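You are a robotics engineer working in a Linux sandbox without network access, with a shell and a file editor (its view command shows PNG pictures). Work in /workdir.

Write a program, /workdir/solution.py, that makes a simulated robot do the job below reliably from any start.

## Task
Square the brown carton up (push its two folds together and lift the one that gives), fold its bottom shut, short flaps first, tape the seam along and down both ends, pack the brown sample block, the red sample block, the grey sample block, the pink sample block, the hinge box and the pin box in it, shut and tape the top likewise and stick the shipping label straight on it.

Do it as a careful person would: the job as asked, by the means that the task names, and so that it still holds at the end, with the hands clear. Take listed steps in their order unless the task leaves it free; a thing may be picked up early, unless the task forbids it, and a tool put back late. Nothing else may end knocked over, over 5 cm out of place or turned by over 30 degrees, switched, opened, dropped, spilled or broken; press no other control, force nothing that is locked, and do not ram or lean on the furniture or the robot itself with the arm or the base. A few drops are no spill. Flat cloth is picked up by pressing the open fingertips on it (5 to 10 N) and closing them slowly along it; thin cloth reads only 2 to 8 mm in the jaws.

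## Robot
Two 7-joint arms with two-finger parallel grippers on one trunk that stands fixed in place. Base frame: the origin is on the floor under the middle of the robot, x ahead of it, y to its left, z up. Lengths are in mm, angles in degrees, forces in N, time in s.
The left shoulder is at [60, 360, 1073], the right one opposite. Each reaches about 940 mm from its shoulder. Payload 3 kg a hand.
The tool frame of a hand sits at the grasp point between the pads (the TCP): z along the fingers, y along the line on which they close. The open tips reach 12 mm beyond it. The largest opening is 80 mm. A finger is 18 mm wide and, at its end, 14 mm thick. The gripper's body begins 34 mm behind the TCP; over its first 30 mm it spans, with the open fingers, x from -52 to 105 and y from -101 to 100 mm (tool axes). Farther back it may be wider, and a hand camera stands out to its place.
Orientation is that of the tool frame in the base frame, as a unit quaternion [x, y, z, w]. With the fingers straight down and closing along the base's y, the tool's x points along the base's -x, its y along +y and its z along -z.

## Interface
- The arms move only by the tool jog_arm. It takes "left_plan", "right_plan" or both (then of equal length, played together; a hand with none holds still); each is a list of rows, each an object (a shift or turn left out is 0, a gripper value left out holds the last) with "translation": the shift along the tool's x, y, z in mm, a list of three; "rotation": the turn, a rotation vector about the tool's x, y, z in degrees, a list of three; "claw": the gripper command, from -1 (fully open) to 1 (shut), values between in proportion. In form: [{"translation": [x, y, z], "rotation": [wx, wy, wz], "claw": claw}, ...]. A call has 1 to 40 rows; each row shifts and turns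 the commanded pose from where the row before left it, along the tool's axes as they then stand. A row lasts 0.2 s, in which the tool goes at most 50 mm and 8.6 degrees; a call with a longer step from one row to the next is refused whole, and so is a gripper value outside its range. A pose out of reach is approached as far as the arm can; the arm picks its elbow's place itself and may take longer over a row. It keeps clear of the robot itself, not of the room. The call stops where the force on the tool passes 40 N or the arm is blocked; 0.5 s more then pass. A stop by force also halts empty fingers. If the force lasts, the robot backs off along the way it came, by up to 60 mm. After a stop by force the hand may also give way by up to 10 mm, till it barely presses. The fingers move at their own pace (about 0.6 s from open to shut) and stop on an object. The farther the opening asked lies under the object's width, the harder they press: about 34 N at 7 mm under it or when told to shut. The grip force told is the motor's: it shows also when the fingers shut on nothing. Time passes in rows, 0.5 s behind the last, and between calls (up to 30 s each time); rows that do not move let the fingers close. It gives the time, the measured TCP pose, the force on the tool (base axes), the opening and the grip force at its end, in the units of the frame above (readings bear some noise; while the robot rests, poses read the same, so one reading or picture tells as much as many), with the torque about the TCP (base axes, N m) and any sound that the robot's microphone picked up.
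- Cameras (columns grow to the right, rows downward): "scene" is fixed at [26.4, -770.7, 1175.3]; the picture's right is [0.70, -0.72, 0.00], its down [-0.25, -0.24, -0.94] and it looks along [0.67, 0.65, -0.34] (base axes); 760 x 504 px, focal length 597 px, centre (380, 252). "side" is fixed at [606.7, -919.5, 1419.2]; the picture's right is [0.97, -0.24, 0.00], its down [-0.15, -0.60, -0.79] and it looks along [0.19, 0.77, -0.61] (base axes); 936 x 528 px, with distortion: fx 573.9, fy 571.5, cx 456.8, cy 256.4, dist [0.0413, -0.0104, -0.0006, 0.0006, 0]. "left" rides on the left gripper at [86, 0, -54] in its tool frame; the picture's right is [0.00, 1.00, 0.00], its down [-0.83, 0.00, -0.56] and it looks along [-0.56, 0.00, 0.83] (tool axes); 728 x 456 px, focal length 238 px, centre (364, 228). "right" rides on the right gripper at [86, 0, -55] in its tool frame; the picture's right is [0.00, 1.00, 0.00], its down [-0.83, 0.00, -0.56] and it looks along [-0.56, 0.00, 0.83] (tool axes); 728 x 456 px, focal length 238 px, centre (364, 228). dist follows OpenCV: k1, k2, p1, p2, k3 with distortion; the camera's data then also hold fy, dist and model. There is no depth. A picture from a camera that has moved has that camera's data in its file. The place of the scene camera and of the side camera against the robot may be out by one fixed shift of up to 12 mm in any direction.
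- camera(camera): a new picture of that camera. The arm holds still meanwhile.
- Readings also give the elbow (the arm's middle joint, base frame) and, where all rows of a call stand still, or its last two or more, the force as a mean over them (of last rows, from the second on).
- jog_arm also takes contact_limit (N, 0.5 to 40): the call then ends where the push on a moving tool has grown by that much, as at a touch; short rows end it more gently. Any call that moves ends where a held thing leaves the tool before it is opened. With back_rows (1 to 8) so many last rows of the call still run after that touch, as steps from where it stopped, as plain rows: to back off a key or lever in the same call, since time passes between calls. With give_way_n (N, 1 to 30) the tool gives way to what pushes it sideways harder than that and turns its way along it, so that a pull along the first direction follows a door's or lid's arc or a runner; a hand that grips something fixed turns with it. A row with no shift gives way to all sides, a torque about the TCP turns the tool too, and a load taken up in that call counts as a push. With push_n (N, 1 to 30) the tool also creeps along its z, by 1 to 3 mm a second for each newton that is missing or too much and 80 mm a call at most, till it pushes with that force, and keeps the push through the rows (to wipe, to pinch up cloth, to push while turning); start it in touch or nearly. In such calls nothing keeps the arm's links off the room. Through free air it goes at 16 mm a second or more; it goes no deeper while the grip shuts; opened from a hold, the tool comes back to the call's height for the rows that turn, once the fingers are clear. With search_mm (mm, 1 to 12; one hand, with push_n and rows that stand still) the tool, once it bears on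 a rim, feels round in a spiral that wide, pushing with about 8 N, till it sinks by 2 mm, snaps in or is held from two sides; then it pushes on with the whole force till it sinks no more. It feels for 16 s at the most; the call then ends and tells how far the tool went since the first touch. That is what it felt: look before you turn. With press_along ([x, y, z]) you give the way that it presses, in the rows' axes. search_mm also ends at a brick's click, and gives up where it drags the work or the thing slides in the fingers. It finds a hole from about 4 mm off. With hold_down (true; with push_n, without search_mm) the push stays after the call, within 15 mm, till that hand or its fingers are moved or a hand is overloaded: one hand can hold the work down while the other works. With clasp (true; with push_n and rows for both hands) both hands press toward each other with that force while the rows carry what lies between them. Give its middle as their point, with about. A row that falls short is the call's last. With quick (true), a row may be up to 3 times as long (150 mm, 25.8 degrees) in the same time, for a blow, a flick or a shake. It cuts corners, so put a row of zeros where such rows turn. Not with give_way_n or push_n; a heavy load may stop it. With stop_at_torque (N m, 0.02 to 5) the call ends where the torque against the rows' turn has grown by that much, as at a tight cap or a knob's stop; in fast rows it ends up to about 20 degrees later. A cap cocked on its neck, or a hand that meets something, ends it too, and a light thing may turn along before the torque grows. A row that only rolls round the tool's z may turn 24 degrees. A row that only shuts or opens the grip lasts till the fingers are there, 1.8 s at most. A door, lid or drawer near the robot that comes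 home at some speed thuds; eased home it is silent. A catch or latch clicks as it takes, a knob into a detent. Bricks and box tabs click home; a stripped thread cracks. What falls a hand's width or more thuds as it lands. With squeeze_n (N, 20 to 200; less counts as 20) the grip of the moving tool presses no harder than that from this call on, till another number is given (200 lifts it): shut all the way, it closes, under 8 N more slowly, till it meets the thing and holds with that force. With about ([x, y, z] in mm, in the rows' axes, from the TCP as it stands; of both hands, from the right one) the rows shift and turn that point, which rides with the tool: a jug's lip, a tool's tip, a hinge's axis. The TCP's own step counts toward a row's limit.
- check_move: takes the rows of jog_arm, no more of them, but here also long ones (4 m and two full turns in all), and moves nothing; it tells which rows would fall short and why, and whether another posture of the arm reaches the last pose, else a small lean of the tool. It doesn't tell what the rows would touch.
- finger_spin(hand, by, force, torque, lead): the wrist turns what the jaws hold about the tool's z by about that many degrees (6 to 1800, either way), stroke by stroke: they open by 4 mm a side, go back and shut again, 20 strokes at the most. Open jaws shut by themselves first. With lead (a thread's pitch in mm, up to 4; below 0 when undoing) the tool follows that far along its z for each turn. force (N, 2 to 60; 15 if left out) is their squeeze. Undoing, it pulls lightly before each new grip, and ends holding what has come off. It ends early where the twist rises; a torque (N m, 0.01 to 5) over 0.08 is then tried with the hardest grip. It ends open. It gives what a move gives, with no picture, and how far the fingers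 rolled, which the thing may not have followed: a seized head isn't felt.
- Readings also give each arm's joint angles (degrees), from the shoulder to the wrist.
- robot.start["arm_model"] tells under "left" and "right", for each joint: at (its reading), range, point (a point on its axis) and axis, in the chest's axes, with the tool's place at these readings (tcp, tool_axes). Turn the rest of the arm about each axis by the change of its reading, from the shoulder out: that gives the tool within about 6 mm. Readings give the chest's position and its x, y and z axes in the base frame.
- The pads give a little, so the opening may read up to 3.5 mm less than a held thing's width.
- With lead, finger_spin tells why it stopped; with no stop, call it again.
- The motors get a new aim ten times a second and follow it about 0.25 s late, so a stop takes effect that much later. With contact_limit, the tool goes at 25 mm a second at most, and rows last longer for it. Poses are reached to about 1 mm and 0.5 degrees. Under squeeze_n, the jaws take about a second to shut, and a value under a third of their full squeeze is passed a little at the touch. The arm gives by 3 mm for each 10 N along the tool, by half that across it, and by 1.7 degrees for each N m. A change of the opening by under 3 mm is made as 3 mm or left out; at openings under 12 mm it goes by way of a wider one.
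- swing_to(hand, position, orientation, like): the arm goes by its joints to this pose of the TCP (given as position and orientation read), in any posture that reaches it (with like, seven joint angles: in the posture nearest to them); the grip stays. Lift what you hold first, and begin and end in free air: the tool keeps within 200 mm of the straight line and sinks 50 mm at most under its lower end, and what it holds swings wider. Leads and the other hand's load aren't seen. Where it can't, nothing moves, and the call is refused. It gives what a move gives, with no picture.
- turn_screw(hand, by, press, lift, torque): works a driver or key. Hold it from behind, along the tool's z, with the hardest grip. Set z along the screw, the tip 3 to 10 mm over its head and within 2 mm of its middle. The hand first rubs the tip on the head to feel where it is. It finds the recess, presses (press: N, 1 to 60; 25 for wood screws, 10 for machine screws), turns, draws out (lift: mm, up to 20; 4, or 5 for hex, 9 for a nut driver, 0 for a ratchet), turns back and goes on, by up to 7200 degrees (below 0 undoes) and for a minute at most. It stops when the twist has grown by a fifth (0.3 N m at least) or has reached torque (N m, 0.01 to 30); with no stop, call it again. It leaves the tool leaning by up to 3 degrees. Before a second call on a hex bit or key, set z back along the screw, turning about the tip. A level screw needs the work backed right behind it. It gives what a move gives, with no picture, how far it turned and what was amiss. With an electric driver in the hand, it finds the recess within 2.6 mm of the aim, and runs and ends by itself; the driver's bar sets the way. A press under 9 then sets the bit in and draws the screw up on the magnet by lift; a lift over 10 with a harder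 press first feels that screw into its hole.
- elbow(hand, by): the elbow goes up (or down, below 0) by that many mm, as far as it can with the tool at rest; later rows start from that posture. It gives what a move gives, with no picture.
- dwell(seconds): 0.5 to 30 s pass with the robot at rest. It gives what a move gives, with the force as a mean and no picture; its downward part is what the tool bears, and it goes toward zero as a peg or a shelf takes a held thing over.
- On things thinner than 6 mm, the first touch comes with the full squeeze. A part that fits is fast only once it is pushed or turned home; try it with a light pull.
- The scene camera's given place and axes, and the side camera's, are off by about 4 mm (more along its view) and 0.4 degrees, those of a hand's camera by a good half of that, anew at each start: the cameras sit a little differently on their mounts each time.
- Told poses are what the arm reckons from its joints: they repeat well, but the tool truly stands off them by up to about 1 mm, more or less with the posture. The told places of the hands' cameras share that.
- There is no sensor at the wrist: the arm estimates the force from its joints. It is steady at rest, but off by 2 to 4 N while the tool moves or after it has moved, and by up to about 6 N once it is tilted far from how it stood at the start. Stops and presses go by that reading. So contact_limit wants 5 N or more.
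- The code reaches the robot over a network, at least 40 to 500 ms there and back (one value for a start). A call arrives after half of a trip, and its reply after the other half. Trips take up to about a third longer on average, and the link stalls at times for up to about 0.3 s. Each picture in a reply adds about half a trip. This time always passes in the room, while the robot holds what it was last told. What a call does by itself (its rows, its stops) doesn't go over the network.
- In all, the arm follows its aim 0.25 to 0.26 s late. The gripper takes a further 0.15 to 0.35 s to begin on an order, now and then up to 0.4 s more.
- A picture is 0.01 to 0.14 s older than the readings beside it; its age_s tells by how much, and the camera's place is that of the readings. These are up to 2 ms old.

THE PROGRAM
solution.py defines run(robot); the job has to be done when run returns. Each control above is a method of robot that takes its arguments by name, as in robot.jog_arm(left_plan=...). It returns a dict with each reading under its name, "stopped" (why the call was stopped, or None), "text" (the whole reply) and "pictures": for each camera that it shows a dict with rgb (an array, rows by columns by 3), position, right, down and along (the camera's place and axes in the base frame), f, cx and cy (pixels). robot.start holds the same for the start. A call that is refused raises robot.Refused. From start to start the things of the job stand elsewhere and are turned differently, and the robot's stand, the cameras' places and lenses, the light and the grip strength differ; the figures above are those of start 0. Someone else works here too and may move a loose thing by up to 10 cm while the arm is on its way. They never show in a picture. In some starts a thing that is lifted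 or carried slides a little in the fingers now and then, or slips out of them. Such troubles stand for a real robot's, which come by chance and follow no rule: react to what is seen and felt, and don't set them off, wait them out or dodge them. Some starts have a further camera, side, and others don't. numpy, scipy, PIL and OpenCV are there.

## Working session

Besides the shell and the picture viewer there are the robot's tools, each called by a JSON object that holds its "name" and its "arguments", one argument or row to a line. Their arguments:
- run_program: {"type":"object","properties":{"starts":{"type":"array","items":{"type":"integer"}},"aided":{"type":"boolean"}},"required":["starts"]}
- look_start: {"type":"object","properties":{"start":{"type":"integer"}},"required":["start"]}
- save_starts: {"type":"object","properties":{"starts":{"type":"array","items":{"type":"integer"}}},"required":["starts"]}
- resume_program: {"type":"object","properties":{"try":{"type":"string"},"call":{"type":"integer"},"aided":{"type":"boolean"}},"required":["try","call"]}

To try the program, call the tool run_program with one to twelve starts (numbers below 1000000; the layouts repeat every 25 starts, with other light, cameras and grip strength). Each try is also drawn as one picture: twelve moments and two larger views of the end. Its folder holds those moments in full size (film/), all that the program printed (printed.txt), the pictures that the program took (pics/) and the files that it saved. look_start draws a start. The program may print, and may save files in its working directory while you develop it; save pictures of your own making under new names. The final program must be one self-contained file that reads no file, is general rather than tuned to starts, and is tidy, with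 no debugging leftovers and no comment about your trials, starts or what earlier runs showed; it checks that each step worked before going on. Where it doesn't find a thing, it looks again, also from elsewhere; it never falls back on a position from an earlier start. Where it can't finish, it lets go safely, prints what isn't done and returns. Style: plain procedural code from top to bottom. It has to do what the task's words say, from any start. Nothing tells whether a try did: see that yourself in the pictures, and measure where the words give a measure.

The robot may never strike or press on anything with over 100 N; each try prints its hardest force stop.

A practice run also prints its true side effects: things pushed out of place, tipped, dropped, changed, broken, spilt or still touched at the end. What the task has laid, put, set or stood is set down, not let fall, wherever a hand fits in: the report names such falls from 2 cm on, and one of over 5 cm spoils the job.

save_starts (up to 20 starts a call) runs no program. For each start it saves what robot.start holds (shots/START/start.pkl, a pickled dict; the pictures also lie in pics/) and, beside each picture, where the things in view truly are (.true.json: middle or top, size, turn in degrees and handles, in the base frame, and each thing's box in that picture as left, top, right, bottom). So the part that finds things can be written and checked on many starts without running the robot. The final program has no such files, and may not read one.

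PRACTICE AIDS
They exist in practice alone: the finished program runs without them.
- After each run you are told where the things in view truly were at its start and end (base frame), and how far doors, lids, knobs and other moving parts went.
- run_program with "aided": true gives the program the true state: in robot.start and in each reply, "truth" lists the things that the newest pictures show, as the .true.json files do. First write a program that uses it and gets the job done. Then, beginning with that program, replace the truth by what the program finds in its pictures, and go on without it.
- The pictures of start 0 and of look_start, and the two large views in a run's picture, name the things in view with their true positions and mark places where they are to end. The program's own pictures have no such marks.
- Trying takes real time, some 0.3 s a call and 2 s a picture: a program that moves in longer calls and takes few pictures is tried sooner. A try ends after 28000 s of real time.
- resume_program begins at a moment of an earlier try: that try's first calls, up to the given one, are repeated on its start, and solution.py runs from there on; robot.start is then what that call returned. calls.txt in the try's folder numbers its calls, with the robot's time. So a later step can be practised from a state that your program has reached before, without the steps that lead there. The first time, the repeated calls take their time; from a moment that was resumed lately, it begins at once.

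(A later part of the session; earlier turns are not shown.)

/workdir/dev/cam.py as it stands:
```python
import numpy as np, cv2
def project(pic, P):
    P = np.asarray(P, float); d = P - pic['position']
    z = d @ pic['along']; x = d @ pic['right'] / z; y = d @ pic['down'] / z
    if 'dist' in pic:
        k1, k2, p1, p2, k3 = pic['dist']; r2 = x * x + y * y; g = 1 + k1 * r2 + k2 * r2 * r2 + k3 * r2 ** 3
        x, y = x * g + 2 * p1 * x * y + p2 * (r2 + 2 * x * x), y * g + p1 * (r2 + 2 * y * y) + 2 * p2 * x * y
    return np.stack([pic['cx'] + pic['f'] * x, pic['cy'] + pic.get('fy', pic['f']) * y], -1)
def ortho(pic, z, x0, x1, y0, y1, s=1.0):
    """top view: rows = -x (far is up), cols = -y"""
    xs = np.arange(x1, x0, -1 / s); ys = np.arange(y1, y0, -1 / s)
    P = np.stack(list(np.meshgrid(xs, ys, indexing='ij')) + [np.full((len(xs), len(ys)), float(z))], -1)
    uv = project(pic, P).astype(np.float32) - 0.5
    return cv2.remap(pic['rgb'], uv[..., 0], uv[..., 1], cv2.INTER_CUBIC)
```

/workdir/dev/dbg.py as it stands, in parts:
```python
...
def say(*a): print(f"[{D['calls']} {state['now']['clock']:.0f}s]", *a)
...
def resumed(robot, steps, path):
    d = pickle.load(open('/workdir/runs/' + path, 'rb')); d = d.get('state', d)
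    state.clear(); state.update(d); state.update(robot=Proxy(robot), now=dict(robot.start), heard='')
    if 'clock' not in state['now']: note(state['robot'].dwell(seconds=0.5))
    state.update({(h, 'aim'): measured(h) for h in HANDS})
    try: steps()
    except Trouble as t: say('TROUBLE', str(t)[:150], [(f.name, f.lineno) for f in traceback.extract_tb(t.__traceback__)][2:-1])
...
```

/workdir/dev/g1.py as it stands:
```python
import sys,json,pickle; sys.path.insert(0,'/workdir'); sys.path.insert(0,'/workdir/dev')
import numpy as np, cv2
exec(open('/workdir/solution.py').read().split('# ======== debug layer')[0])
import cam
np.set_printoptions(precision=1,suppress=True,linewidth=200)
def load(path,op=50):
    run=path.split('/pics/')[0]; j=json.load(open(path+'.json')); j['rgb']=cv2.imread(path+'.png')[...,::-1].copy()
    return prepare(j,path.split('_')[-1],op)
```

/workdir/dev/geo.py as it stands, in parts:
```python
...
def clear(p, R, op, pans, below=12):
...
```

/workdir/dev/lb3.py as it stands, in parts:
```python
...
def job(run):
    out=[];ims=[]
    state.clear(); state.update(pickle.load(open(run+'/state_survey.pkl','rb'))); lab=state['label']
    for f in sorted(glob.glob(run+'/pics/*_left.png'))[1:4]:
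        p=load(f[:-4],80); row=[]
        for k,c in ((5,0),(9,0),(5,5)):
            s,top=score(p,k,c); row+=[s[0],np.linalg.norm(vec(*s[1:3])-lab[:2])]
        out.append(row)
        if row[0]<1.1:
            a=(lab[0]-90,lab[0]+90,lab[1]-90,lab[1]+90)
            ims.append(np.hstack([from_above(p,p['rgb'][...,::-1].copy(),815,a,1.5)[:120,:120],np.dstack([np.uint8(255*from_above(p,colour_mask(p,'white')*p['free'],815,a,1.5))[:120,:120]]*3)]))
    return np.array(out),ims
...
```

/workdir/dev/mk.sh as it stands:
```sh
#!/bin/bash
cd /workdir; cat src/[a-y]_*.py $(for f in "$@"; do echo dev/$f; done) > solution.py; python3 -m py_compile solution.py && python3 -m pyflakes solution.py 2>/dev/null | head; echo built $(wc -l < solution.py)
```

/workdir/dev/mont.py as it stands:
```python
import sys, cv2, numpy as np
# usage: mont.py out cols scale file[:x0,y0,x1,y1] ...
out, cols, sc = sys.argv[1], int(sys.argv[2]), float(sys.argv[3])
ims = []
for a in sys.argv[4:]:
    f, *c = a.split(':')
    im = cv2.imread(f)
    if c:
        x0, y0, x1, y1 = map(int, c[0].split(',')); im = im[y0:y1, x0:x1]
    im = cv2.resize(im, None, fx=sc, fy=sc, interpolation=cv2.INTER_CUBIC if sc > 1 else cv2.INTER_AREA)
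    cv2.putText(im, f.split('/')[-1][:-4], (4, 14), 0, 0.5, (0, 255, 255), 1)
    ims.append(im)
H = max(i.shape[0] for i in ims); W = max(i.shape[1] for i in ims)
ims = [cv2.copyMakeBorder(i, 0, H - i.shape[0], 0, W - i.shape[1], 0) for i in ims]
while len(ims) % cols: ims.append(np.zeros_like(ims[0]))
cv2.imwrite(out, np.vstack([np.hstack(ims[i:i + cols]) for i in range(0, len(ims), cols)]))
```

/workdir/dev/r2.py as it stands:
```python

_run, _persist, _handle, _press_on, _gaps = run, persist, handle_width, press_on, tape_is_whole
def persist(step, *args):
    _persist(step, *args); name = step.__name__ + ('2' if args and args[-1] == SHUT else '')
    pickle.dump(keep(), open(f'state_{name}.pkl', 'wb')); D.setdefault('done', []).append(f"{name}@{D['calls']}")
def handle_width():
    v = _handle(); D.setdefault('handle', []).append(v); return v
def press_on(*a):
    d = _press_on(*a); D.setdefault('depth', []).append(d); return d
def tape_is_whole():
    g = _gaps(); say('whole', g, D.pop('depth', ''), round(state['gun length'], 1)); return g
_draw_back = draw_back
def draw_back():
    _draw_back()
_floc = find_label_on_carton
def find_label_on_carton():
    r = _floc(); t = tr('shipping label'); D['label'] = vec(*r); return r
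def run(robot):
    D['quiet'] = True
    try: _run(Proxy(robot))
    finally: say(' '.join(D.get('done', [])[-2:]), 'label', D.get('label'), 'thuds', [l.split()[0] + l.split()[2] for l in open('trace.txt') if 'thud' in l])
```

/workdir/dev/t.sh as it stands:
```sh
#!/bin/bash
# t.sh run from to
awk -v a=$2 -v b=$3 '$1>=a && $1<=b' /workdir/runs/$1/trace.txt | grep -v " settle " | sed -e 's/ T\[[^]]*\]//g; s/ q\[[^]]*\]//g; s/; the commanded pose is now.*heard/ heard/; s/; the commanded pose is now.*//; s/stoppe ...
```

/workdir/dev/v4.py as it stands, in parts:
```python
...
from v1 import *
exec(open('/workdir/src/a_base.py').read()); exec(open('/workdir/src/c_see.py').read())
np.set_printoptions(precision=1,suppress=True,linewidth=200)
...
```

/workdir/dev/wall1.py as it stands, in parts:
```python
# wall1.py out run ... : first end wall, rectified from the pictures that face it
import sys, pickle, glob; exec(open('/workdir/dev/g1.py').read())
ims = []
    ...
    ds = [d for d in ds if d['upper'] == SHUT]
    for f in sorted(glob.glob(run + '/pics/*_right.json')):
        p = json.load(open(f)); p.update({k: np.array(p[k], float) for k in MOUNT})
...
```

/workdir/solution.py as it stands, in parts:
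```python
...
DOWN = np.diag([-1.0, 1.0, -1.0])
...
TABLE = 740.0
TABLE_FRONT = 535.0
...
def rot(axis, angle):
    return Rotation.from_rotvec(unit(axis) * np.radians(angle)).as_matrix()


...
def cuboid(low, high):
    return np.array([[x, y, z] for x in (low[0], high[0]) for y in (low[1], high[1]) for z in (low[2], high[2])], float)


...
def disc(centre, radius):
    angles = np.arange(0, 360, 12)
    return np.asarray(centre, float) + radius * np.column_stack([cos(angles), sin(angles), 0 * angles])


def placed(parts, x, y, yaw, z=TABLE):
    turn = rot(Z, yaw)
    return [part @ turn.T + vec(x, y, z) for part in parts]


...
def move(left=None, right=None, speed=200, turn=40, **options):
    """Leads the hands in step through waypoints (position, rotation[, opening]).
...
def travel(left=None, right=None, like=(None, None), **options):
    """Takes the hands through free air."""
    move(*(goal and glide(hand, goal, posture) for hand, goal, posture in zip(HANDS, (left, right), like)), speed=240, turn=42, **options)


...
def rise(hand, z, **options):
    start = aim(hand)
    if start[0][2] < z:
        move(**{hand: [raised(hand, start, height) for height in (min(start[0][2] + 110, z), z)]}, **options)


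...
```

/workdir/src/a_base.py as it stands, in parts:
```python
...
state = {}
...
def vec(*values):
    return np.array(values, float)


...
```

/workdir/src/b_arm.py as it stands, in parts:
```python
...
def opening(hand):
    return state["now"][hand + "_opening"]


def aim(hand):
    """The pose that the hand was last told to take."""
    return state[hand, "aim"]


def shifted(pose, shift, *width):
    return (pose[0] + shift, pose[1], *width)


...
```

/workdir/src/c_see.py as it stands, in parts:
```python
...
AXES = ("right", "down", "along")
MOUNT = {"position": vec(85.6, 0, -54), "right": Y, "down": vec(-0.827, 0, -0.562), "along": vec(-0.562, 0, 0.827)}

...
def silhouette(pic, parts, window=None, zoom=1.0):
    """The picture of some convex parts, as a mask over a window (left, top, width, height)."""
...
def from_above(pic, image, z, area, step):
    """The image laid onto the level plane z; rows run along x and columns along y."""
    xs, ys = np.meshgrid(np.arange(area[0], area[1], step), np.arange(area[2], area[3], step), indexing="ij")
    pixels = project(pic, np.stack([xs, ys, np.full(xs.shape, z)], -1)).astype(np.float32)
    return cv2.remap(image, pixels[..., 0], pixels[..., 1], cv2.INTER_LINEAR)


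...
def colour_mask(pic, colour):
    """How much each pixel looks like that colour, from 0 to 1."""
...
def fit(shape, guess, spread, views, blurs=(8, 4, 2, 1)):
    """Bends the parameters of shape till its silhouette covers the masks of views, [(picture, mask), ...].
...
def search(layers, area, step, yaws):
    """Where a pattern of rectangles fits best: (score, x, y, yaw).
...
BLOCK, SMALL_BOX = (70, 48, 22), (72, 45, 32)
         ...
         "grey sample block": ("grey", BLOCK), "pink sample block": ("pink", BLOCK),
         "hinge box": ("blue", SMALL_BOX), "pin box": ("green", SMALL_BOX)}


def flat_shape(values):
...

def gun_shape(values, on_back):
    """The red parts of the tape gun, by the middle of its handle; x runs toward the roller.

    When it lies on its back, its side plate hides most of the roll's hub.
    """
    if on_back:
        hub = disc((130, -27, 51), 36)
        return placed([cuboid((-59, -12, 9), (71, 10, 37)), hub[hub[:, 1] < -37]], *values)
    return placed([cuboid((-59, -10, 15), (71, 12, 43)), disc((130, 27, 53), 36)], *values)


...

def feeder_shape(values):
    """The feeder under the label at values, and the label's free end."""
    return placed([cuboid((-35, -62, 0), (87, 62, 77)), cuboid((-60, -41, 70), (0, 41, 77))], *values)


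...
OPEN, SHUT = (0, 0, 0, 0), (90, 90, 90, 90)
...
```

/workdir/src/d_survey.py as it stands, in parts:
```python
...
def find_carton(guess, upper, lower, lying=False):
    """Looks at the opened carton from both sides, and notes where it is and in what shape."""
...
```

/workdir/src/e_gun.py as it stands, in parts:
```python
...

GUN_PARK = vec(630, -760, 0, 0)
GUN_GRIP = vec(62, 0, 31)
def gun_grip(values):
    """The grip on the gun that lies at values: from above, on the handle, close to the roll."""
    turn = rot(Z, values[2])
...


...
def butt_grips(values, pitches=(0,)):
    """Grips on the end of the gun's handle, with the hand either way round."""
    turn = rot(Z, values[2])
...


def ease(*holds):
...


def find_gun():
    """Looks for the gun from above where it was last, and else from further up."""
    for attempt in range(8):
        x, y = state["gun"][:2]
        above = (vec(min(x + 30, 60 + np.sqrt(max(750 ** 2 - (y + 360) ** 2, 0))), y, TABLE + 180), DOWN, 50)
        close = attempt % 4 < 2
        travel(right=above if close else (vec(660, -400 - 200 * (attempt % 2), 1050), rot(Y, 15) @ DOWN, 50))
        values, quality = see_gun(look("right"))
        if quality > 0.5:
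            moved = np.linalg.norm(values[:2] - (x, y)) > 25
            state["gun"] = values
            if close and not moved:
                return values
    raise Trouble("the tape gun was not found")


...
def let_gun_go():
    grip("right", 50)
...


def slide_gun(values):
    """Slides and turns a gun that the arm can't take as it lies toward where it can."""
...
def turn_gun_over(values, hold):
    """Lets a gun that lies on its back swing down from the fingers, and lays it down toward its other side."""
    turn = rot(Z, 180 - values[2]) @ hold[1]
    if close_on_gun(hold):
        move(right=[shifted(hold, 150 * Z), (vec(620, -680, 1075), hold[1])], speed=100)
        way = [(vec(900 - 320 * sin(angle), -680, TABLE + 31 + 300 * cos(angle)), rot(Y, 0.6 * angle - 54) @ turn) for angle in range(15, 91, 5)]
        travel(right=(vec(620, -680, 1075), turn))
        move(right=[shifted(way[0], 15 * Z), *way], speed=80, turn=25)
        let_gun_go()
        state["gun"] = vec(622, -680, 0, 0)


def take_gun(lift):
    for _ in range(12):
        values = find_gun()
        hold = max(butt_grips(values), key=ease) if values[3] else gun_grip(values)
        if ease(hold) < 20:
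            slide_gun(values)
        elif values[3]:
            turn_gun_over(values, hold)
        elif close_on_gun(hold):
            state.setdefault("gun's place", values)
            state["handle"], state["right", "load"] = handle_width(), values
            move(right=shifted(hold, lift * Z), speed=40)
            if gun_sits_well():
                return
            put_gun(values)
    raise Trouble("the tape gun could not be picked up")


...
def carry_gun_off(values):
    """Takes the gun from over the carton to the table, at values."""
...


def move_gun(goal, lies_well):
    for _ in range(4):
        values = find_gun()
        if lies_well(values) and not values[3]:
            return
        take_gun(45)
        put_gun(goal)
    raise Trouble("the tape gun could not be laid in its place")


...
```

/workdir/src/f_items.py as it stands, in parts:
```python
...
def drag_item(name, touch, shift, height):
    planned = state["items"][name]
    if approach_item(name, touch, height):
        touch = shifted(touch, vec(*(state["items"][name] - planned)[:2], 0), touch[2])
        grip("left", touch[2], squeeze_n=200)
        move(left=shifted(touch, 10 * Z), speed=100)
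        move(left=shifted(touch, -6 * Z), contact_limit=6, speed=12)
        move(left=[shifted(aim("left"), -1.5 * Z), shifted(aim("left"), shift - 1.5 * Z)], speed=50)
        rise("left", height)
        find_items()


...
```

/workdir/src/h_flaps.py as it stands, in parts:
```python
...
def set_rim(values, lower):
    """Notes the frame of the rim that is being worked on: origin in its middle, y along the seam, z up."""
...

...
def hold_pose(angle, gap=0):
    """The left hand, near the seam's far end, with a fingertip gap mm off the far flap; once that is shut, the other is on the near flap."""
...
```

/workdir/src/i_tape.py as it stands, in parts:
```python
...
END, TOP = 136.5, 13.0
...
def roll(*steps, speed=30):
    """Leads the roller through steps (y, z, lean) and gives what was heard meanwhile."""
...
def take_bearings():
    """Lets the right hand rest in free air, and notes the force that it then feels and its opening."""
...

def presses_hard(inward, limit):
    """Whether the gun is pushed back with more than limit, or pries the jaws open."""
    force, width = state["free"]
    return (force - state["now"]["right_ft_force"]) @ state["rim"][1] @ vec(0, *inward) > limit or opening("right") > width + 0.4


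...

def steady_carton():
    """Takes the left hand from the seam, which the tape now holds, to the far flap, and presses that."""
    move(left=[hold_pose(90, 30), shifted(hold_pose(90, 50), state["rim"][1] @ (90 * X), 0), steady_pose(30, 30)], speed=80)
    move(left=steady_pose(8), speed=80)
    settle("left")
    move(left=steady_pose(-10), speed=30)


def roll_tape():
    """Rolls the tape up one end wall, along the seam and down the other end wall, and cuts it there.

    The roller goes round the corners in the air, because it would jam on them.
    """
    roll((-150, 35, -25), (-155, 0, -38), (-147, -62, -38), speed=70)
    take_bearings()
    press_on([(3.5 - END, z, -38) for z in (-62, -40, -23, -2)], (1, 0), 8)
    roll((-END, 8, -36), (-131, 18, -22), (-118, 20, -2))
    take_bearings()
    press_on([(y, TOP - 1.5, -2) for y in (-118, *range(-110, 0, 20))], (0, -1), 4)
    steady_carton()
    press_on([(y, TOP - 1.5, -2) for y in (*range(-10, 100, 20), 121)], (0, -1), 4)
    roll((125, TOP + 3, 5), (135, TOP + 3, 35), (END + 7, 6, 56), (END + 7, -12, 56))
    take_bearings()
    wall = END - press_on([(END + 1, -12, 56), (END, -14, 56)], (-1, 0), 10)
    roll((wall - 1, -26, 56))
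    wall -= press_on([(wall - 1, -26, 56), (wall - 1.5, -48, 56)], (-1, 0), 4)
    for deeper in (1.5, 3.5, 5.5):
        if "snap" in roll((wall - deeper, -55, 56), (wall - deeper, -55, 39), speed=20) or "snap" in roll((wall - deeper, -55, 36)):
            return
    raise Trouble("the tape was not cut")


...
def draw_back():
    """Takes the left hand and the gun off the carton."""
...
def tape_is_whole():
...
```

```bash
cd /workdir && python3 - <<'EOF'
p='src/i_tape.py'; s=open(p).read()
old=s[s.index('def presses_hard'):s.index('def steady_carton')]
new='''def presses_hard(inward, pry):
    """Whether the gun is pushed back hard, or pries the jaws open by more than pry."""
    force, width = state["free"]
    return (force - state["now"]["right_ft_force"]) @ state["rim"][1] @ vec(0, *inward) > 7 or opening("right") > width + pry


def press_on(stretches, inward, most, pry=0.4):
    """Rolls the tape on, stretch by stretch. Where none is heard to unroll, it goes over that stretch again, further inward.

    Gives how much further that was in the end.
    """
    depth = 0
    for stretch in stretches:
        while "rip" not in roll(*(step + depth * vec(*inward, 0) for step in stretch)):
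            if depth >= most or presses_hard(inward, pry):
                break
            depth += 2
    return depth


def press_on_top(*ys):
    press_on([[(y, TOP - 1.5, -2) for y in ends] for ends in zip(ys, ys[1:])], (0, -1), 4)


'''
s=s.replace(old,new)
old=s[s.index('    The roller goes round the corners'):s.index('    for deeper in')]
new='''    The roller goes round the corners in the air, because it would jam on them.
    On the first wall it presses in anew for each stretch, because a weak grip gives way under a steady push.
    """
    roll((-150, 35, -25), (-155, 0, -38), (-147, -55, -38), speed=70)
    take_bearings()
    press_on([[(-7 - END, z, -38), (4.5 - END, z + 8, -38), (4.5 - END, z + 13, -38)] for z in (-55, -35, -15)], (1, 0), 8, 1.1)
    roll((-END, 8, -36), (-131, 18, -22), (-118, 20, -2))
    take_bearings()
    press_on_top(-118, *range(-110, 0, 20))
    steady_carton()
    press_on_top(*range(-10, 100, 20), 121)
    roll((125, TOP + 3, 5), (135, TOP + 3, 35), (END + 7, 6, 56), (END + 7, -12, 56))
    take_bearings()
    wall = END - press_on([[(END + 1, -12, 56), (END, -14, 56)]], (-1, 0), 10)
    roll((wall - 1, -26, 56))
    wall -= press_on([[(wall - 1, -26, 56), (wall - 1.5, -48, 56)]], (-1, 0), 4)
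'''
s=s.replace(old,new)
open(p,'w').write(s)
p='src/f_items.py'; s=open(p).read()
s=s.replace('''shifted(aim("left"), shift - 1.5 * Z)], speed=50)''','''shifted(aim("left"), shift - 1.5 * Z)], contact_limit=25, speed=25)''')
open(p,'w').write(s)
EOF
cat > dev/x1.py <<'EOF'

def run(robot):
    def steps():
        d = pickle.load(open('/workdir/runs/089_start206/carton097.pkl', 'rb'))
        state['carton'] = d['v']; set_rim(d['v'], OPEN); state['gun length'] = 173.2; state['right', 'load'] = GUN_PARK
        state['left', 'aim'] = hold_pose(90, -13)[:2]
        try: roll_tape()
        finally: draw_back()
        carry_gun_off(GUN_PARK)
        set_rim(find_carton(state["carton"], SHUT, OPEN), OPEN)
        say(tape_is_whole())
    resumed(robot, steps, '089_start206/carton097.pkl')
EOF
bash dev/mk.sh dbg.py x1.py
```

```text
built 1896
```

{"name": "resume_program", "arguments": {
  "try": "089_start206",
  "call": 114,
  "aided": true
}}

```text
start 206: the program ran to its end; ended at 331 s after 46 calls; force stops 0; side effects: none; picture: runs/094_start206/film.png
truly, at the start (base frame, mm): brown carton middle [709.0, -138.0, 742.0], turned -91.0 degrees; sample block middle [591.0, 50.0, 751.0], turned 172.0 degrees; brown carton inside top [665.0, -137.0, 828.0], turned -91.0 degrees; sample block middle [595.0, 133.0, 751.0], turned 22.0 degrees; sample block middle [685.0, 45.0, 751.0], turned -105.0 degrees; sample block middle [683.0, 146.0, 751.0], turned -80.0 degrees; hinge box middle [776.0, 91.0, 756.0], turned -72.0 degrees; pin box middle [764.0, 193.0, 756.0], turned 126.0 degrees; shipping label middle [869.0, 68.0, 815.0], turned -99.0 degrees; brown carton front bottom flap middle [615.0, -135.0, 742.0], turned to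 0.0 degrees (shut 90.0, open 0.0); brown carton left bottom flap middle [620.0, -100.0, 749.0], turned to 0.0 degrees (shut 90.0, open 0.0); brown carton back bottom flap middle [611.0, -305.0, 752.0], turned to 0.0 degrees (shut 90.0, open 0.0); brown carton left wall middle [710.0, -103.0, 749.0], turned to 2.0 degrees (shut 90.0, open 0.0); brown carton right bottom flap middle [614.0, -341.0, 745.0], turned to -0.0 degrees (shut 90.0, open 0.0); brown carton back wall middle [705.0, -307.0, 752.0], turned to 178.0 degrees (shut 90.0, open 0.0); brown carton right wall middle [704.0, -343.0, 745.0], turned to 2.0 degrees (shut 90.0, open 0.0)
truly, at the end (base frame, mm): brown carton middle [645.0, -321.0, 876.0], turned -35.0 degrees; sample block middle [591.0, 50.0, 751.0], turned 172.0 degrees; brown carton inside top [695.0, -250.0, 921.0], turned -35.0 degrees; sample block middle [595.0, 133.0, 751.0], turned 22.0 degrees; sample block middle [685.0, 45.0, 751.0], turned -105.0 degrees; sample block middle [683.0, 146.0, 751.0], turned -80.0 degrees; hinge box middle [776.0, 91.0, 756.0], turned -72.0 degrees; pin box middle [764.0, 193.0, 756.0], turned 126.0 degrees; shipping label middle [869.0, 68.0, 815.0], turned -99.0 degrees; brown carton right bottom flap middle [763.0, -296.0, 922.0], turned to 91.3 degrees (shut 90.0, open 0.0); brown carton right wall middle [797.0, -322.0, 876.0], turned to 87.7 degrees (shut 90.0, open 0.0); brown carton front bottom flap middle [670.0, -285.0, 927.0], turned to 90.3 degrees (shut 90.0, open 0.0); brown carton back bottom flap middle [726.0, -218.0, 927.0], turned to 90.3 degrees (shut 90.0, open 0.0); brown carton right top flap middle [797.0, -322.0, 787.0], turned to 0.3 degrees (shut 90.0, open 0.0); brown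 carton left bottom flap middle [633.0, -207.0, 923.0], turned to 90.3 degrees (shut 90.0, open 0.0); brown carton back wall middle [751.0, -183.0, 876.0], turned to 92.3 degrees (shut 90.0, open 0.0)
truly, parts that move: brown carton front bottom flap turns from 90 (shut) to 0 (open) degrees: 0 at the start, 0 to 90.3 on the way, 90.3 at the end; brown carton left bottom flap turns from 90 (shut) to 0 (open) degrees: 0 at the start, 0 to 90.3 on the way, 90.3 at the end; brown carton back bottom flap turns from 90 (shut) to 0 (open) degrees: 0 at the start, 0 to 90.3 on the way, 90.3 at the end; brown carton left wall turns from 90 (shut) to 0 (open) degrees: 2 at the start, 2 to 87.7 on the way, 87.7 at the end; brown carton right bottom flap turns from 90 (shut) to 0 (open) degrees: -0 at the start, -0 to 91.3 on the way, 91.3 at the end; brown carton back wall turns from 90 (shut) to 0 (open) degrees: 178 at the start, 92.3 to 178 on the way, 92.3 at the end; brown carton right wall turns from 90 (shut) to 0 (open) degrees: 2 at the start, 2 to 87.7 on the way, 87.7 at the end; brown carton left top flap turns from 90 (shut) to 0 (open) degrees: -0.1 at the start, -0.1 to -0.1 on the way, -0.1 at the end
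[43 328s] carton [ 697.9 -248.5   53.6   89.    88.6   88.7   90.    90. ] q0.79 err[0.2 3.5 1. ] yaw-35.0 bbf90 btf2 bw92 fbf90 lbf90 ltf-0 lw88 rbf91 rw88
[46 330s] True
```

```bash
cd /workdir && sed -e 's/ q\[[^]]*\]//g' runs/094_start206/trace.txt | cut -c1-130 | head -34
```

```text
1 235.9 roll [912, -424, 994] F[0.3, 0.7, -3.0] T[0.06, -0.33, -0.05] o22.0  
2 237.0 settle   
3 238.6 roll [900, -417, 1008] F[2.4, -1.4, -4.7] T[-0.1, -0.93, -0.18] o22.5  heard: rip
4 240.5 roll [900, -416, 1027] F[4.1, -1.0, -5.1] T[-0.07, -0.93, -0.07] o22.8  heard: rip
5 242.5 roll [900, -416, 1047] F[3.9, -0.2, -5.9] T[-0.16, -0.92, -0.11] o22.8  heard: rip
6 248.1 roll [812, -350, 1121] F[0.8, 0.8, -3.8] T[0.14, -0.3, 0.1] o22.0  heard: rip
7 249.1 settle   
8 250.5 roll [807, -344, 1117] F[1.8, -0.2, 5.1] T[0.46, -0.16, 0.16] o22.0  
9 252.1 roll [791, -332, 1117] F[2.1, 0.7, 5.6] T[0.51, -0.17, 0.01] o22.0  heard: rip
10 253.7 roll [775, -320, 1117] F[1.5, 0.5, 6.1] T[0.33, -0.08, -0.01] o22.0  heard: rip
11 255.2 roll [759, -307, 1117] F[1.8, 0.2, 6.9] T[0.31, -0.11, 0.0] o22.0  heard: rip
12 256.8 roll [743, -296, 1117] F[2.2, -0.7, 7.1] T[0.26, -0.18, 0.13] o22.0  heard: rip
13 258.4 roll [727, -283, 1117] F[0.8, 0.6, 6.4] T[0.38, -0.14, 0.01] o22.0  heard: rip
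14 263.1 steady_carton [704, -149, 975] F[-0.1, -3.1, -1.5] T[0.04, -0.11, 0.05] o0.0  
15 264.3 steady_carton [684, -172, 953] F[0.4, -2.7, -1.3] T[0.26, -0.1, 0.01] o0.0  
16 265.4 settle   
17 266.6 steady_carton [684, -169, 944] F[0.5, -7.1, 10.6] T[0.22, 0.01, 0.0] o0.0  
18 268.1 roll [711, -271, 1116] F[1.6, 0.0, 7.8] T[0.29, -0.02, 0.02] o22.0  heard: rip
19 269.7 roll [695, -260, 1116] F[2.1, -0.3, 8.2] T[0.33, -0.02, 0.1] o22.0  heard: rip
20 271.3 roll [679, -248, 1116] F[1.0, 1.1, 9.2] T[0.32, -0.08, -0.1] o22.0  heard: rip
21 272.8 roll [663, -236, 1116] F[2.7, 0.5, 9.1] T[0.35, -0.01, 0.02] o22.0  heard: rip
22 274.4 roll [647, -224, 1116] F[1.5, 0.1, 9.8] T[0.18, -0.01, -0.04] o22.0  heard: rip
23 276.4 roll [622, -205, 1113] F[1.3, 0.5, 3.1] T[0.2, -0.13, 0.09] o22.0  heard: rip
24 284.6 roll [474, -95, 1034] F[0.5, 1.8, -3.3] T[0.23, -0.04, -0.04] o22.0  
25 285.6 settle   
26 286.8 roll [481, -97, 1034] F[-3.6, 3.3, -3.0] T[0.5, 0.15, -0.24] o22.0  
27 287.8 roll [482, -98, 1035] F[-3.5, 4.3, -3.0] T[0.6, 0.14, -0.16] o22.0  heard: rip
28 288.9 roll [483, -98, 1023] F[-3.7, 2.5, -1.8] T[0.43, 0.18, -0.1] o22.2  
29 290.5 roll [484, -99, 1001] F[-2.0, 1.4, -3.9] T[0.56, -0.06, 0.03] o22.2  heard: rip
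30 294.1 roll [516, -124, 1026] F[-0.5, 3.2, -4.3] T[0.42, -0.16, -0.04] o22.5  heard: snap
31 295.4 draw_back [703, -144, 977] F[-0.3, -3.4, -1.4] T[-0.09, -0.06, 0.09] o0.0  
32 298.6 draw_back [640, 105, 1116] F[1.3, -4.3, -1.7] T[0.09, 0.08, -0.06] o0.0  
33 300.1 lift_gun_off [486, -101, 1028] F[0.4, 0.8, -3.8] T[0.26, -0.17, 0.02] o22.5  
34 305.7 lift_gun_off [763, -308, 1192] F[0.0, 1.8, -5.1] T[0.16, -0.35, -0.15] o22.0  
```

```bash
cd /workdir && cat > dev/w3.py <<'EOF'
# how far the carton moves while it is taped
import sys, pickle, glob, re, numpy as np
np.set_printoptions(precision=1, suppress=True)
for run in sys.argv[1:]:
    fs = sorted(glob.glob(run + '/carton*.pkl')); ds = [pickle.load(open(f, 'rb')) for f in fs]
    T = open(run + '/trace.txt').read().split('\n'); s = ''
    for f, a, b in zip(fs, ds, ds[1:]):
        n0 = int(f[-7:-4])
        if a['upper'] == (90,) * 4 and b['upper'] == (90,) * 4 and any(' roll ' in l and n0 < int(l.split()[0]) < n0 + 30 for l in T if l):
            s += f" {n0}: {b['v'][:3] - a['v'][:3]}"
    print(run[-12:], s)
EOF
python3 dev/w3.py runs/089_start* runs/086_start*
```

```text
089_start204  160: [10.1  5.3  4.7] 401: [6.5 3.  1.3]
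089_start206  97: [4.8 7.9 0.7] 176: [ 2.9 -1.2  3.5] 185: [ 2.9  4.6 -3. ] 470: [ 4.9  4.3 -0.8] 541: [-0.  -1.8  1.7] 550: [ 4.5  2.4 -0.7] 621: [ 0.2 -2.   2.2] 630: [ 3.3  3.2 -1.6] 710: [ 0.6 -2.4  1.6] 719: [ 1.1  1.4 -1.7]
089_start212  180: [6.5 7.3 1.4] 422: [6.  1.7 1.6]
089_start213  97: [7.1 8.3 1.3] 373: [ 3.6  3.6 -0.7]
089_start215  97: [8.3 7.7 3.9]
089_start216  97: [8.1 4.4 1.6] 407: [9.2 1.8 1. ]
089_start222  255: [ 3.8  6.2 -0.8] 323: [ 3.5 -0.2  2.5] 332: [ 3.8  6.2 -1.3]
089_start224  114: [7.8 5.8 2.5] 382: [6.5 0.5 1.2]
086_start101  168: [10.1  6.6  4.3]
086_start108  161: [11.7  8.2  5.2] 432: [8.  4.5 1.6]
086_start110  97: [10.5  4.4  5. ] 401: [ 6.6 -0.9  1.5]
086_start112  178: [6.9 4.9 5.1] 419: [4.9 2.1 2.1]
086_start113  97: [9.  3.8 3.2] 368: [ 8.8 -0.3  2. ]
086_start117  97: [7.1 6.1 3. ] 389: [5.3 1.9 0.8]
086_start120  97: [6.1 6.8 3.6] 389: [2.7 3.8 0.5]
086_start121  97: [11.1  8.   4.3] 469: [7.1 3.6 1.3]
086_start123  126: [7.7 5.6 2.4] 409: [5.6 1.5 1.1]
/086_start19  131: [5.1 7.4 1.1] 382: [5.9 3.3 1.1]
/086_start23  138: [7.2 4.8 2.9] 416: [ 6.7  3.9 -0.6]
s/086_start3  140: [8.4 5.7 3.4] 402: [6.4 0.8 0.3]
```

```bash
cd /workdir && bash dev/t.sh 089_start212 228 240 170; echo ...; bash dev/t.sh 089_start212 470 490 170; grep -n "find_gun" runs/089_start212/trace.txt | tail -40 | head -10 | cut -c1-120; f=($(ls runs/089_start212/pics/*right.png | tail -8)); echo ${f[@]}; python3 dev/mont.py tmp/m.png 2 1.0 ${f[0]} ${f[2]} ${f[3]} runs/089_start212/film/$(ls runs/089_start212/film | tail -1); ls runs/089_start212/film
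```

```text
228 435.0 draw_back [698, -155, 977] F[-0.8, -1.6, 1.1] o0.0  
229 438.2 draw_back [639, 94, 1118] F[-0.3, -1.6, 1.1] o0.0  
230 439.6 lift_gun_off [482, -112, 1025] F[-1.8, -2.8, -2.9] o22.0  
231 445.2 lift_gun_off [755, -322, 1190] F[-1.5, -1.3, -3.2] o22.0  
232 453.9 carry_gun [716, -695, 917] F[-0.3, -0.1, -1.3] o22.0  
233 456.2 carry_gun [691, -761, 891] F[0.0, 0.2, 0.6] o0.0  8 (right hand): LEFT heard: thud
234 457.0 carry_gun [636, 93, 1117] F[-0.1, -0.4, 1.1] o0.0  
235 457.8 carry_gun [692, -760, 891] F[0.6, 0.1, 0.6] o0.0  
236 459.1 let_gun_go [692, -760, 891] F[1.1, 0.0, -0.2] o50.4  
237 462.0 find_carton [625, -31, 1142] F[-0.5, 0.1, 0.8] o0.0 | [625, -501, 1142] F[0.0, -1.3, 0.8] o50.4  
240 464.9 tape_is_whole [760, -444, 1050] F[-0.2, -1.8, 1.9] o50.4  
...
470 905.5 roll [524, -120, 940] F[-4.5, 0.7, -3.3] o22.0  heard: snap
471 906.9 draw_back [708, -152, 892] F[-0.8, -0.7, -0.2] o0.0  
472 910.1 draw_back [664, 100, 1033] F[-1.1, -2.0, 2.0] o0.0  
473 911.7 lift_gun_off [495, -95, 942] F[-0.5, -2.9, -2.1] o22.0  
474 917.4 lift_gun_off [754, -323, 1108] F[-1.9, 0.7, -2.1] o22.0  
475 926.0 carry_gun [712, -699, 900] F[-0.3, 0.8, -2.6] o22.0  
476 928.0 carry_gun [691, -759, 892] F[0.4, -0.9, 1.7] o0.0  7 (right hand): LEFT heard: thud
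477 928.8 carry_gun [692, -760, 891] F[-0.7, -1.7, 2.3] o0.0  
478 930.3 let_gun_go [692, -760, 891] F[-0.8, -1.7, 2.2] o50.2  
479 933.1 find_carton [626, -28, 1058] F[-0.6, -0.8, -0.7] o0.0 | [626, -499, 1058] F[1.5, -2.2, 0.1] o50.2  
482 936.2 tape_is_whole [773, -456, 968] F[0.5, -1.9, 1.6] o50.2  
485 940.4 carry_between_hands [586, -169, 897] F[-0.3, -1.0, -0.5] o60.0 | [809, -352, 897] F[1.8, -1.4, 1.5] o60.2  
486 942.8 carry_between_hands [586, -170, 827] F[0.3, -0.7, 1.3] o60.0 | [808, -354, 828] F[0.3, -0.4, -1.7] o60.2  
488 945.5 carry_between_hands [594, -178, 830] F[-7.6, 5.6, -2.8] o60.0 | [800, -348, 833] F[8.1, -5.0, -3.2] o60.4  
489 947.5 carry_between_hands [551, -210, 831] F[-5.6, 7.0, -0.6] o60.0 | [704, -428, 833] F[9.9, -7.7, -1.6] o60.2  
490 949.1 carry_between_hands [541, -193, 828] F[0.7, -0.5, 1.3] o60.0 | [716, -442, 827] F[0.4, -0.2, 1.6] o60.2  
75:87 134.8 find_gun [714, -651, 921] F[-1.1, -1.4, 0.6] T[0.14, -0.24, 0.0] o50.0 q[-19, 39, -7, 85, 5, 57, -26]  
76:89 136.7 find_gun [712, -652, 921] F[-0.4, -0.4, 0.5] T[0.12, -0.14, -0.02] o50.0 q[-19, 38, -7, 85, 5, 57, -27]  
86:102 154.8 find_gun [660, -759, 920] F[-0.8, -2.2, -0.3] T[0.07, -0.21, -0.08] o50.0 q[-28, 40, -7, 83, 5, 57, -36]  
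149:181 336.4 find_gun [661, -764, 922] F[0.1, -0.8, 1.3] T[0.08, 0.05, 0.19] o49.8 q[-37, 40, 4, 82, -3, 58, -32]  
202:243 470.7 find_gun [660, -760, 920] F[-0.4, 0.5, -0.1] T[0.02, -0.17, 0.01] o50.4 q[-36, 40, 3, 83, -3, 57, -32]  
203:245 471.9 find_gun [647, -791, 920] F[0.5, 1.2, 0.8] T[-0.1, -0.03, -0.02] o50.4 q[-38, 41, 3, 81, -2, 58, -35]  
354:423 808.5 find_gun [645, -792, 919] F[0.6, 1.1, 2.4] T[-0.17, -0.11, 0.03] o50.4 q[-38, 41, 2, 81, -1, 58, -36]  
444:531 1038.4 find_gun [711, -652, 921] F[0.5, -1.7, 2.6] T[-0.04, -0.21, 0.12] o50.2 q[-35, 39, 13, 85, -10, 57, -19] 
445:533 1039.8 find_gun [711, -652, 921] F[0.7, -1.2, 2.4] T[0.08, 0.05, -0.01] o50.2 q[-35, 39, 13, 85, -10, 57, -19]  
446:535 1042.6 find_gun [658, -400, 1050] F[1.1, -1.5, 0.6] T[0.25, 0.09, -0.04] o50.2 q[-21, 20, 20, 94, -7, 82, 1]  
runs/089_start212/pics/656_right.png runs/089_start212/pics/658_right.png runs/089_start212/pics/660_right.png runs/089_start212/pics/662_right.png runs/089_start212/pics/664_right.png runs/089_start212/pics/666_right.png runs/089_start212/pics/668_right.png runs/089_start212/pics/670_right.png
00_0s.png
01_43s.png
02_84s.png
03_122s.png
04_172s.png
05_248s.png
06_388s.png
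07_535s.png
08_697s.png
09_829s.png
10_977s.png
11_1137s.png
```

View /workdir/tmp/m.png

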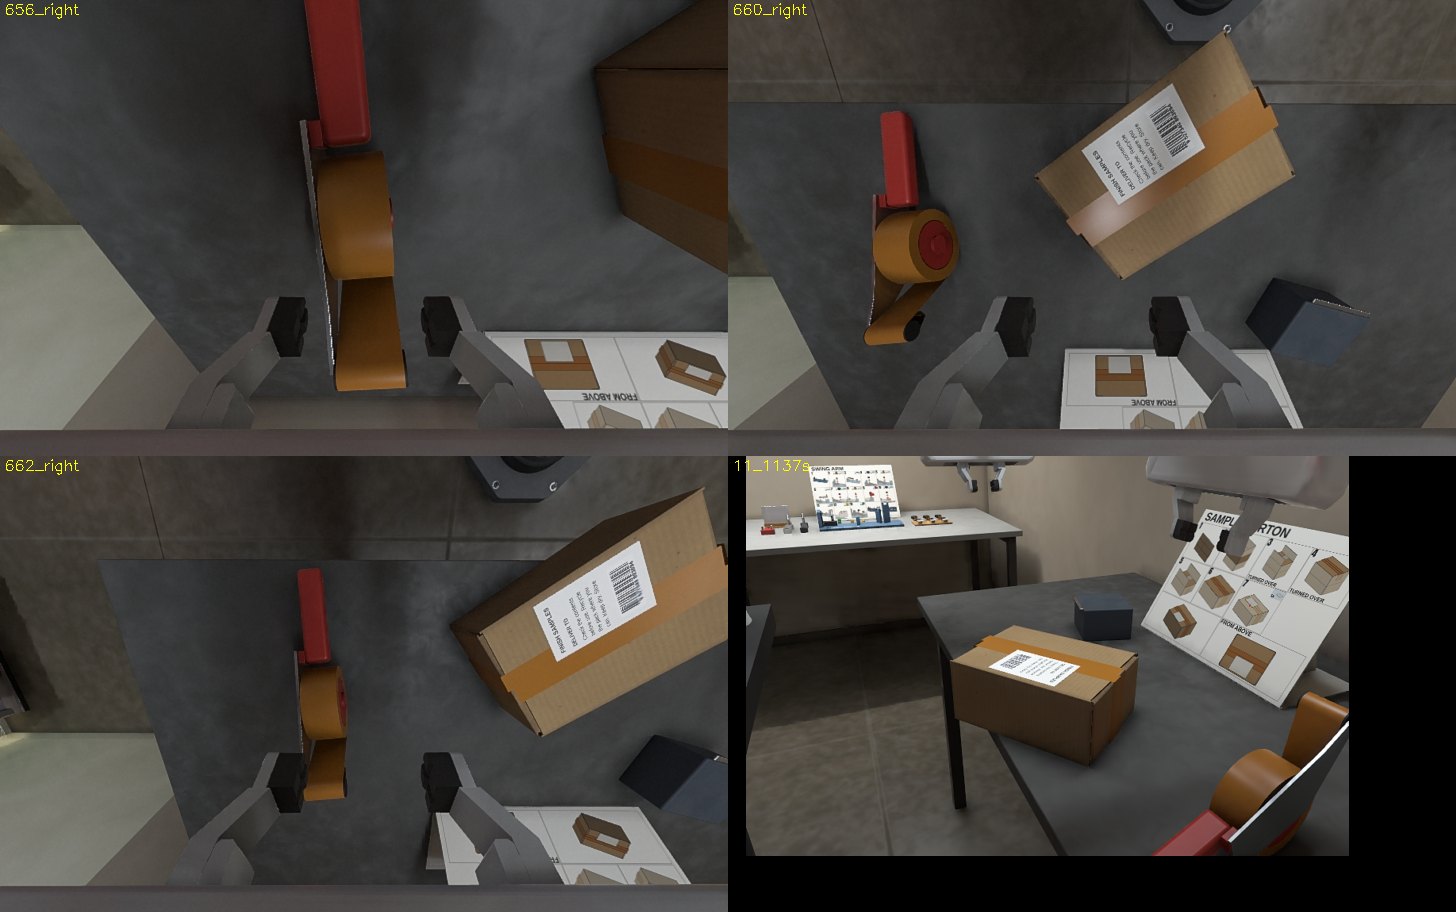

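```bash
cd /workdir && cp solution.py tmp/before_edge.py && python3 - <<'EOF'
p='src/c_see.py'; s=open(p).read()
old=s[s.index('def gun_shape'):s.index('def feeder_shape')]
new='''def gun_shape(values, posture):
    """The red parts of the tape gun, by the middle of its handle; x runs toward the roller.

    After a slip it may lie on its back, with the side plate over most of the roll's hub, or stand on its roll.
    """
    if posture == ON_ROLL:
        return placed([cuboid((-59, -14, -11), (71, 14, 11)) @ rot(Y, 21) + 32 * Z], *values)
    if posture == ON_BACK:
        hub = disc((130, -27, 51), 36)
        return placed([cuboid((-59, -12, 9), (71, 10, 37)), hub[hub[:, 1] < -37]], *values)
    return placed([cuboid((-59, -10, 15), (71, 12, 43)), disc((130, 27, 53), 36)], *values)


def see_gun(pic):
    """Finds the tape gun: x, y, yaw and posture."""
    mask = colour_mask(pic, "red")
    area = (500, 1000, -1000, -380)
    red = from_above(pic, (2 * mask - 1) * pic["free"], TABLE + 45, area, 4)
    tape = from_above(pic, (2 * colour_mask(pic, "brown") - 1) * pic["free"], TABLE + 80, area, 4)
    handle = [(1.5, -62, 62, -11, 11), (-1.5, -80, 62, -35, 35)]
    patterns = {ON_PLATE: [(red, handle + [(1, 104, 156, 1, 53)])],
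                ON_BACK: [(red, handle + [(0.5, 112, 148, -60, -40), (-0.5, 104, 156, -30, 10)])],
                ON_ROLL: [(red, handle), (tape, [(0.6, 90, 160, -18, 18)])]}
    (score, *guess), posture = max((search(layers, area, 4, range(-174, 181, 6)), posture) for posture, layers in patterns.items())
    values, quality = fit(lambda values: gun_shape(values, posture), guess, (8, 8, 4), [(pic, mask)], (4, 2, 1))
    return vec(*values, posture), quality if score > 1.5 else 0


'''
s=s.replace(old,new)
s=s.replace('''         "hinge box": ("blue", SMALL_BOX), "pin box": ("green", SMALL_BOX)}
''','''         "hinge box": ("blue", SMALL_BOX), "pin box": ("green", SMALL_BOX)}
ON_PLATE, ON_BACK, ON_ROLL = range(3)
''')
open(p,'w').write(s)

p='src/e_gun.py'; s=open(p).read()
s=s.replace("GUN_PARK = vec(630, -760, 0, 0)","GUN_PARK = vec(630, -760, 0, ON_PLATE)")
s=s.replace("state[\"gun\"] = vec(622, -680, 0, 0)","state[\"gun\"] = vec(622, -680, 0, ON_PLATE)")
s=s.replace('''def take_gun(lift):
    for _ in range(12):
        values = find_gun()
        hold = max(butt_grips(values), key=ease) if values[3] else gun_grip(values)
        if ease(hold) < 20:
            slide_gun(values)
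        elif values[3]:
''','''def tip_gun_over(values):
    """Pushes a gun that stands on its roll over onto its plate, or onto its back if there is no room for that."""
    origin, turn = vec(*values[:2], TABLE), rot(Z, values[2])
    fallen = origin + turn @ vec(110, -100, 0)
    side = 1 if fallen[0] > TABLE_FRONT + 30 and fallen[1] > -850 else -1
    start, end = max(([(origin + turn @ vec(110, side * y, 95), turn @ rot(Z, spin) @ rot(Y, pitch) @ DOWN, 0) for y in (65, -15)]
                      for pitch in (0, -14) for spin in (0, 180)), key=lambda poses: ease(*poses))
    travel(right=shifted(start, 100 * Z, 0))
    move(right=[start, end], speed=50)
    rise("right", TABLE + 200)


def take_gun(lift):
    for _ in range(12):
        values = find_gun()
        hold = max(butt_grips(values), key=ease) if values[3] == ON_BACK else gun_grip(values)
        if values[3] == ON_ROLL:
            tip_gun_over(values)
        elif ease(hold) < 20:
            slide_gun(values)
        elif values[3] == ON_BACK:
''')
s=s.replace('''    state["gun"] = values
    let_gun_go()
''','''    state["gun"], state["gun fell"] = values, opening("right") <= 10
    let_gun_go()
''')
s=s.replace('''        if lies_well(values) and not values[3]:''','''        if lies_well(values) and values[3] == ON_PLATE and not state.get("gun fell"):''')
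open(p,'w').write(s)
EOF
bash dev/mk.sh dbg.py r2.py; cat > dev/g9.py <<'EOF'
import glob,re,time
exec(open('/workdir/dev/g1.py').read())
new=see_gun
O={}; exec(open('/workdir/tmp/final_v1.py').read(),O); O['state']=state
for run in sys.argv[1:]:
    run,_,rng=run.partition(':'); lo,hi=map(int,(rng or '0-9999').split('-'))
    d=pickle.load(open(run+'/state_survey.pkl','rb')) if glob.glob(run+'/state_survey.pkl') else {}
    state.clear(); state.update(d); seen=[]
    for f in sorted(glob.glob(run+'/pics/*_right.json')):
        j=json.load(open(f)); n=int(f.split('/')[-1][:3])
        if not lo<=n<=hi or not(j['position'][1]<-550 and j['along'][2]<-0.7 and j['position'][2]>940 and j['position'][0]<720 or rng): continue
        if any(np.linalg.norm(np.subtract(j['position'],q))<0.3 for q in seen): continue
        seen.append(j['position'])
        pic=load(f[:-5]); a,qa=O['see_gun'](pic); b,qb=new(pic)
        print(run[-12:],n,np.round(j['position']),b,round(qb,2),'' if np.allclose(a,b) and (qa>0.5)==(qb>0.5) else f'   WAS {a} {qa:.2f}')
EOF
python3 dev/g9.py runs/089_start212:600-625 runs/089_start212
```

```text
built 1925
089_start212 600 [ 590. -400. 1125.] [ 611.  -673.2    1.1    0. ] 0.41 
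089_start212 602 [ 590. -600. 1126.] [ 609.1 -673.4    6.     2. ] 0.9    WAS [ 623.7 -676.7 -178.8    1. ] 0.28
089_start212 609 [ 601. -645. 1082.] [ 743.1 -646.9   14.3    1. ] 0 
089_start212 611 [ 628. -653.  974.] [ 607.4 -673.4    5.1    2. ] 0    WAS [ 621.9 -677.  -172.8    1. ] 0.00
089_start212 615 [ 591. -400. 1123.] [ 611.1 -673.1    0.1    0. ] 0.43 
089_start212 617 [ 592. -601. 1124.] [ 609.2 -673.2    5.8    2. ] 0.89    WAS [ 624.1 -676.3 -178.2    1. ] 0.28
089_start212 619 [ 628. -653.  974.] [ 607.4 -673.1    5.8    2. ] 0    WAS [ 622.5 -675.1  176.8    1. ] 0.00
089_start212 623 [ 592. -401. 1123.] [ 610.5 -673.     0.6    0. ] 0.42 
089_start212 625 [ 592. -601. 1124.] [ 609.2 -673.4    5.9    2. ] 0.88    WAS [ 623.8 -677.  -178.8    1. ] 0.30
089_start212 107 [ 629. -651.  975.] [ 682.  -652.8    7.4    0. ] 0.99 
089_start212 110 [ 627. -653.  975.] [ 682.2 -652.9    7.4    0. ] 0.99 
089_start212 125 [ 575. -760.  975.] [ 630.4 -762.7    0.5    0. ] 1.0 
089_start212 217 [ 576. -764.  976.] [ 630.2 -763.     0.6    0. ] 1.0 
089_start212 225 [ 607. -764.  970.] [ 634.7 -793.7    3.2    0. ] 0.01 
089_start212 285 [ 575. -760.  974.] [ 616.  -791.2   -2.8    0. ] 0.99 
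089_start212 287 [ 560. -793.  974.] [ 615.5 -792.1   -2.7    0. ] 0.99 
089_start212 475 [ 559. -793.  974.] [ 615.8 -791.9   -2.6    0. ] 0.99 
089_start212 482 [ 592. -792.  969.] [ 618.5 -823.3    0.8    0. ] 0.02 
089_start212 588 [ 626. -654.  975.] [ 607.9 -673.3    5.4    2. ] 0.26    WAS [ 623.2 -676.9  178.9    1. ] 0.00
089_start212 590 [ 626. -654.  975.] [ 607.5 -673.1    5.     2. ] 0.24    WAS [ 622.2 -676.3 -170.6    1. ] 0.00
089_start212 594 [ 590. -601. 1124.] [ 608.9 -673.3    5.8    2. ] 0.88    WAS [ 624.  -676.9 -178.8    1. ] 0.28
089_start212 596 [ 626. -654.  975.] [ 607.8 -673.7    5.4    2. ] 0.36    WAS [ 623.1 -676.1  177.1    1. ] 0.00
089_start212 598 [ 626. -653.  975.] [ 608.  -673.4    5.1    2. ] 0.31    WAS [ 623.5 -676.6  177.2    1. ] 0.00
089_start212 602 [ 590. -600. 1126.] [ 609.1 -673.4    6.     2. ] 0.9    WAS [ 623.7 -676.7 -178.8    1. ] 0.28
089_start212 611 [ 628. -653.  974.] [ 607.4 -673.4    5.1    2. ] 0    WAS [ 621.9 -677.  -172.8    1. ] 0.00
089_start212 617 [ 592. -601. 1124.] [ 609.2 -673.2    5.8    2. ] 0.89    WAS [ 624.1 -676.3 -178.2    1. ] 0.28
089_start212 619 [ 628. -653.  974.] [ 607.4 -673.1    5.8    2. ] 0    WAS [ 622.5 -675.1  176.8    1. ] 0.00
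089_start212 625 [ 592. -601. 1124.] [ 609.2 -673.4    5.9    2. ] 0.88    WAS [ 623.8 -677.  -178.8    1. ] 0.30
089_start212 634 [ 626. -654.  974.] [ 607.5 -673.5    5.7    2. ] 0.36    WAS [ 622.6 -676.8  179.4    1. ] 0.00
089_start212 640 [ 591. -600. 1124.] [ 608.9 -673.4    5.5    2. ] 0.9    WAS [ 623.5 -676.6 -178.6    1. ] 0.28
089_start212 642 [ 626. -654.  974.] [ 607.9 -673.7    5.7    2. ] 0.35    WAS [ 622.9 -676.5  179.6    1. ] 0.00
089_start212 648 [ 591. -601. 1124.] [ 609.3 -673.7    5.7    2. ] 0.89    WAS [ 624.1 -676.9 -178.5    1. ] 0.28
089_start212 656 [ 628. -654.  974.] [ 607.6 -673.6    5.7    2. ] 0.29    WAS [ 623.3 -676.   176.4    1. ] 0.00
089_start212 658 [ 628. -654.  974.] [ 607.5 -673.7    5.4    2. ] 0.34    WAS [ 623.1 -676.1  176.3    1. ] 0.00
089_start212 662 [ 592. -601. 1124.] [ 609.  -673.2    5.7    2. ] 0.9    WAS [ 624.  -676.6 -178.6    1. ] 0.28
089_start212 664 [ 627. -654.  975.] [ 607.8 -673.4    5.5    2. ] 0.37    WAS [ 623.  -676.6  179.1    1. ] 0.00
089_start212 670 [ 592. -601. 1124.] [ 609.3 -673.5    5.6    2. ] 0.9    WAS [ 624.  -677.4 -179.1    1. ] 0.32
```

```bash
cd /workdir && cat > dev/g10.py <<'EOF'
exec(open('/workdir/dev/g1.py').read())
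run='runs/089_start212'; state.update(pickle.load(open(run+'/state_survey.pkl','rb'))); ims=[]
for n in (611,656,602):
    pic=load(f'{run}/pics/{n}_right'); v,q=see_gun(pic); print(v,q)
    im=pic['rgb'][...,::-1].copy(); im=np.uint8(np.clip(im*1.6,0,255)); c,_=cv2.findContours(silhouette(pic,gun_shape(v[:3],v[3])),0,1); cv2.drawContours(im,c,-1,(0,255,0),1)
    m=cv2.cvtColor(np.uint8(255*colour_mask(pic,'red')),cv2.COLOR_GRAY2BGR); m[...,0]=np.uint8(255*colour_mask(pic,'brown'))
    ims.append(np.vstack([im[:400,200:500],m[:400,200:500]]))
cv2.imwrite('tmp/m.png',np.hstack(ims))
EOF
python3 dev/g10.py
```

```text
[ 607.4 -673.4    5.1    2. ] 0
[ 607.6 -673.6    5.7    2. ] 0.28529704
[ 609.1 -673.4    6.     2. ] 0.8961384
```

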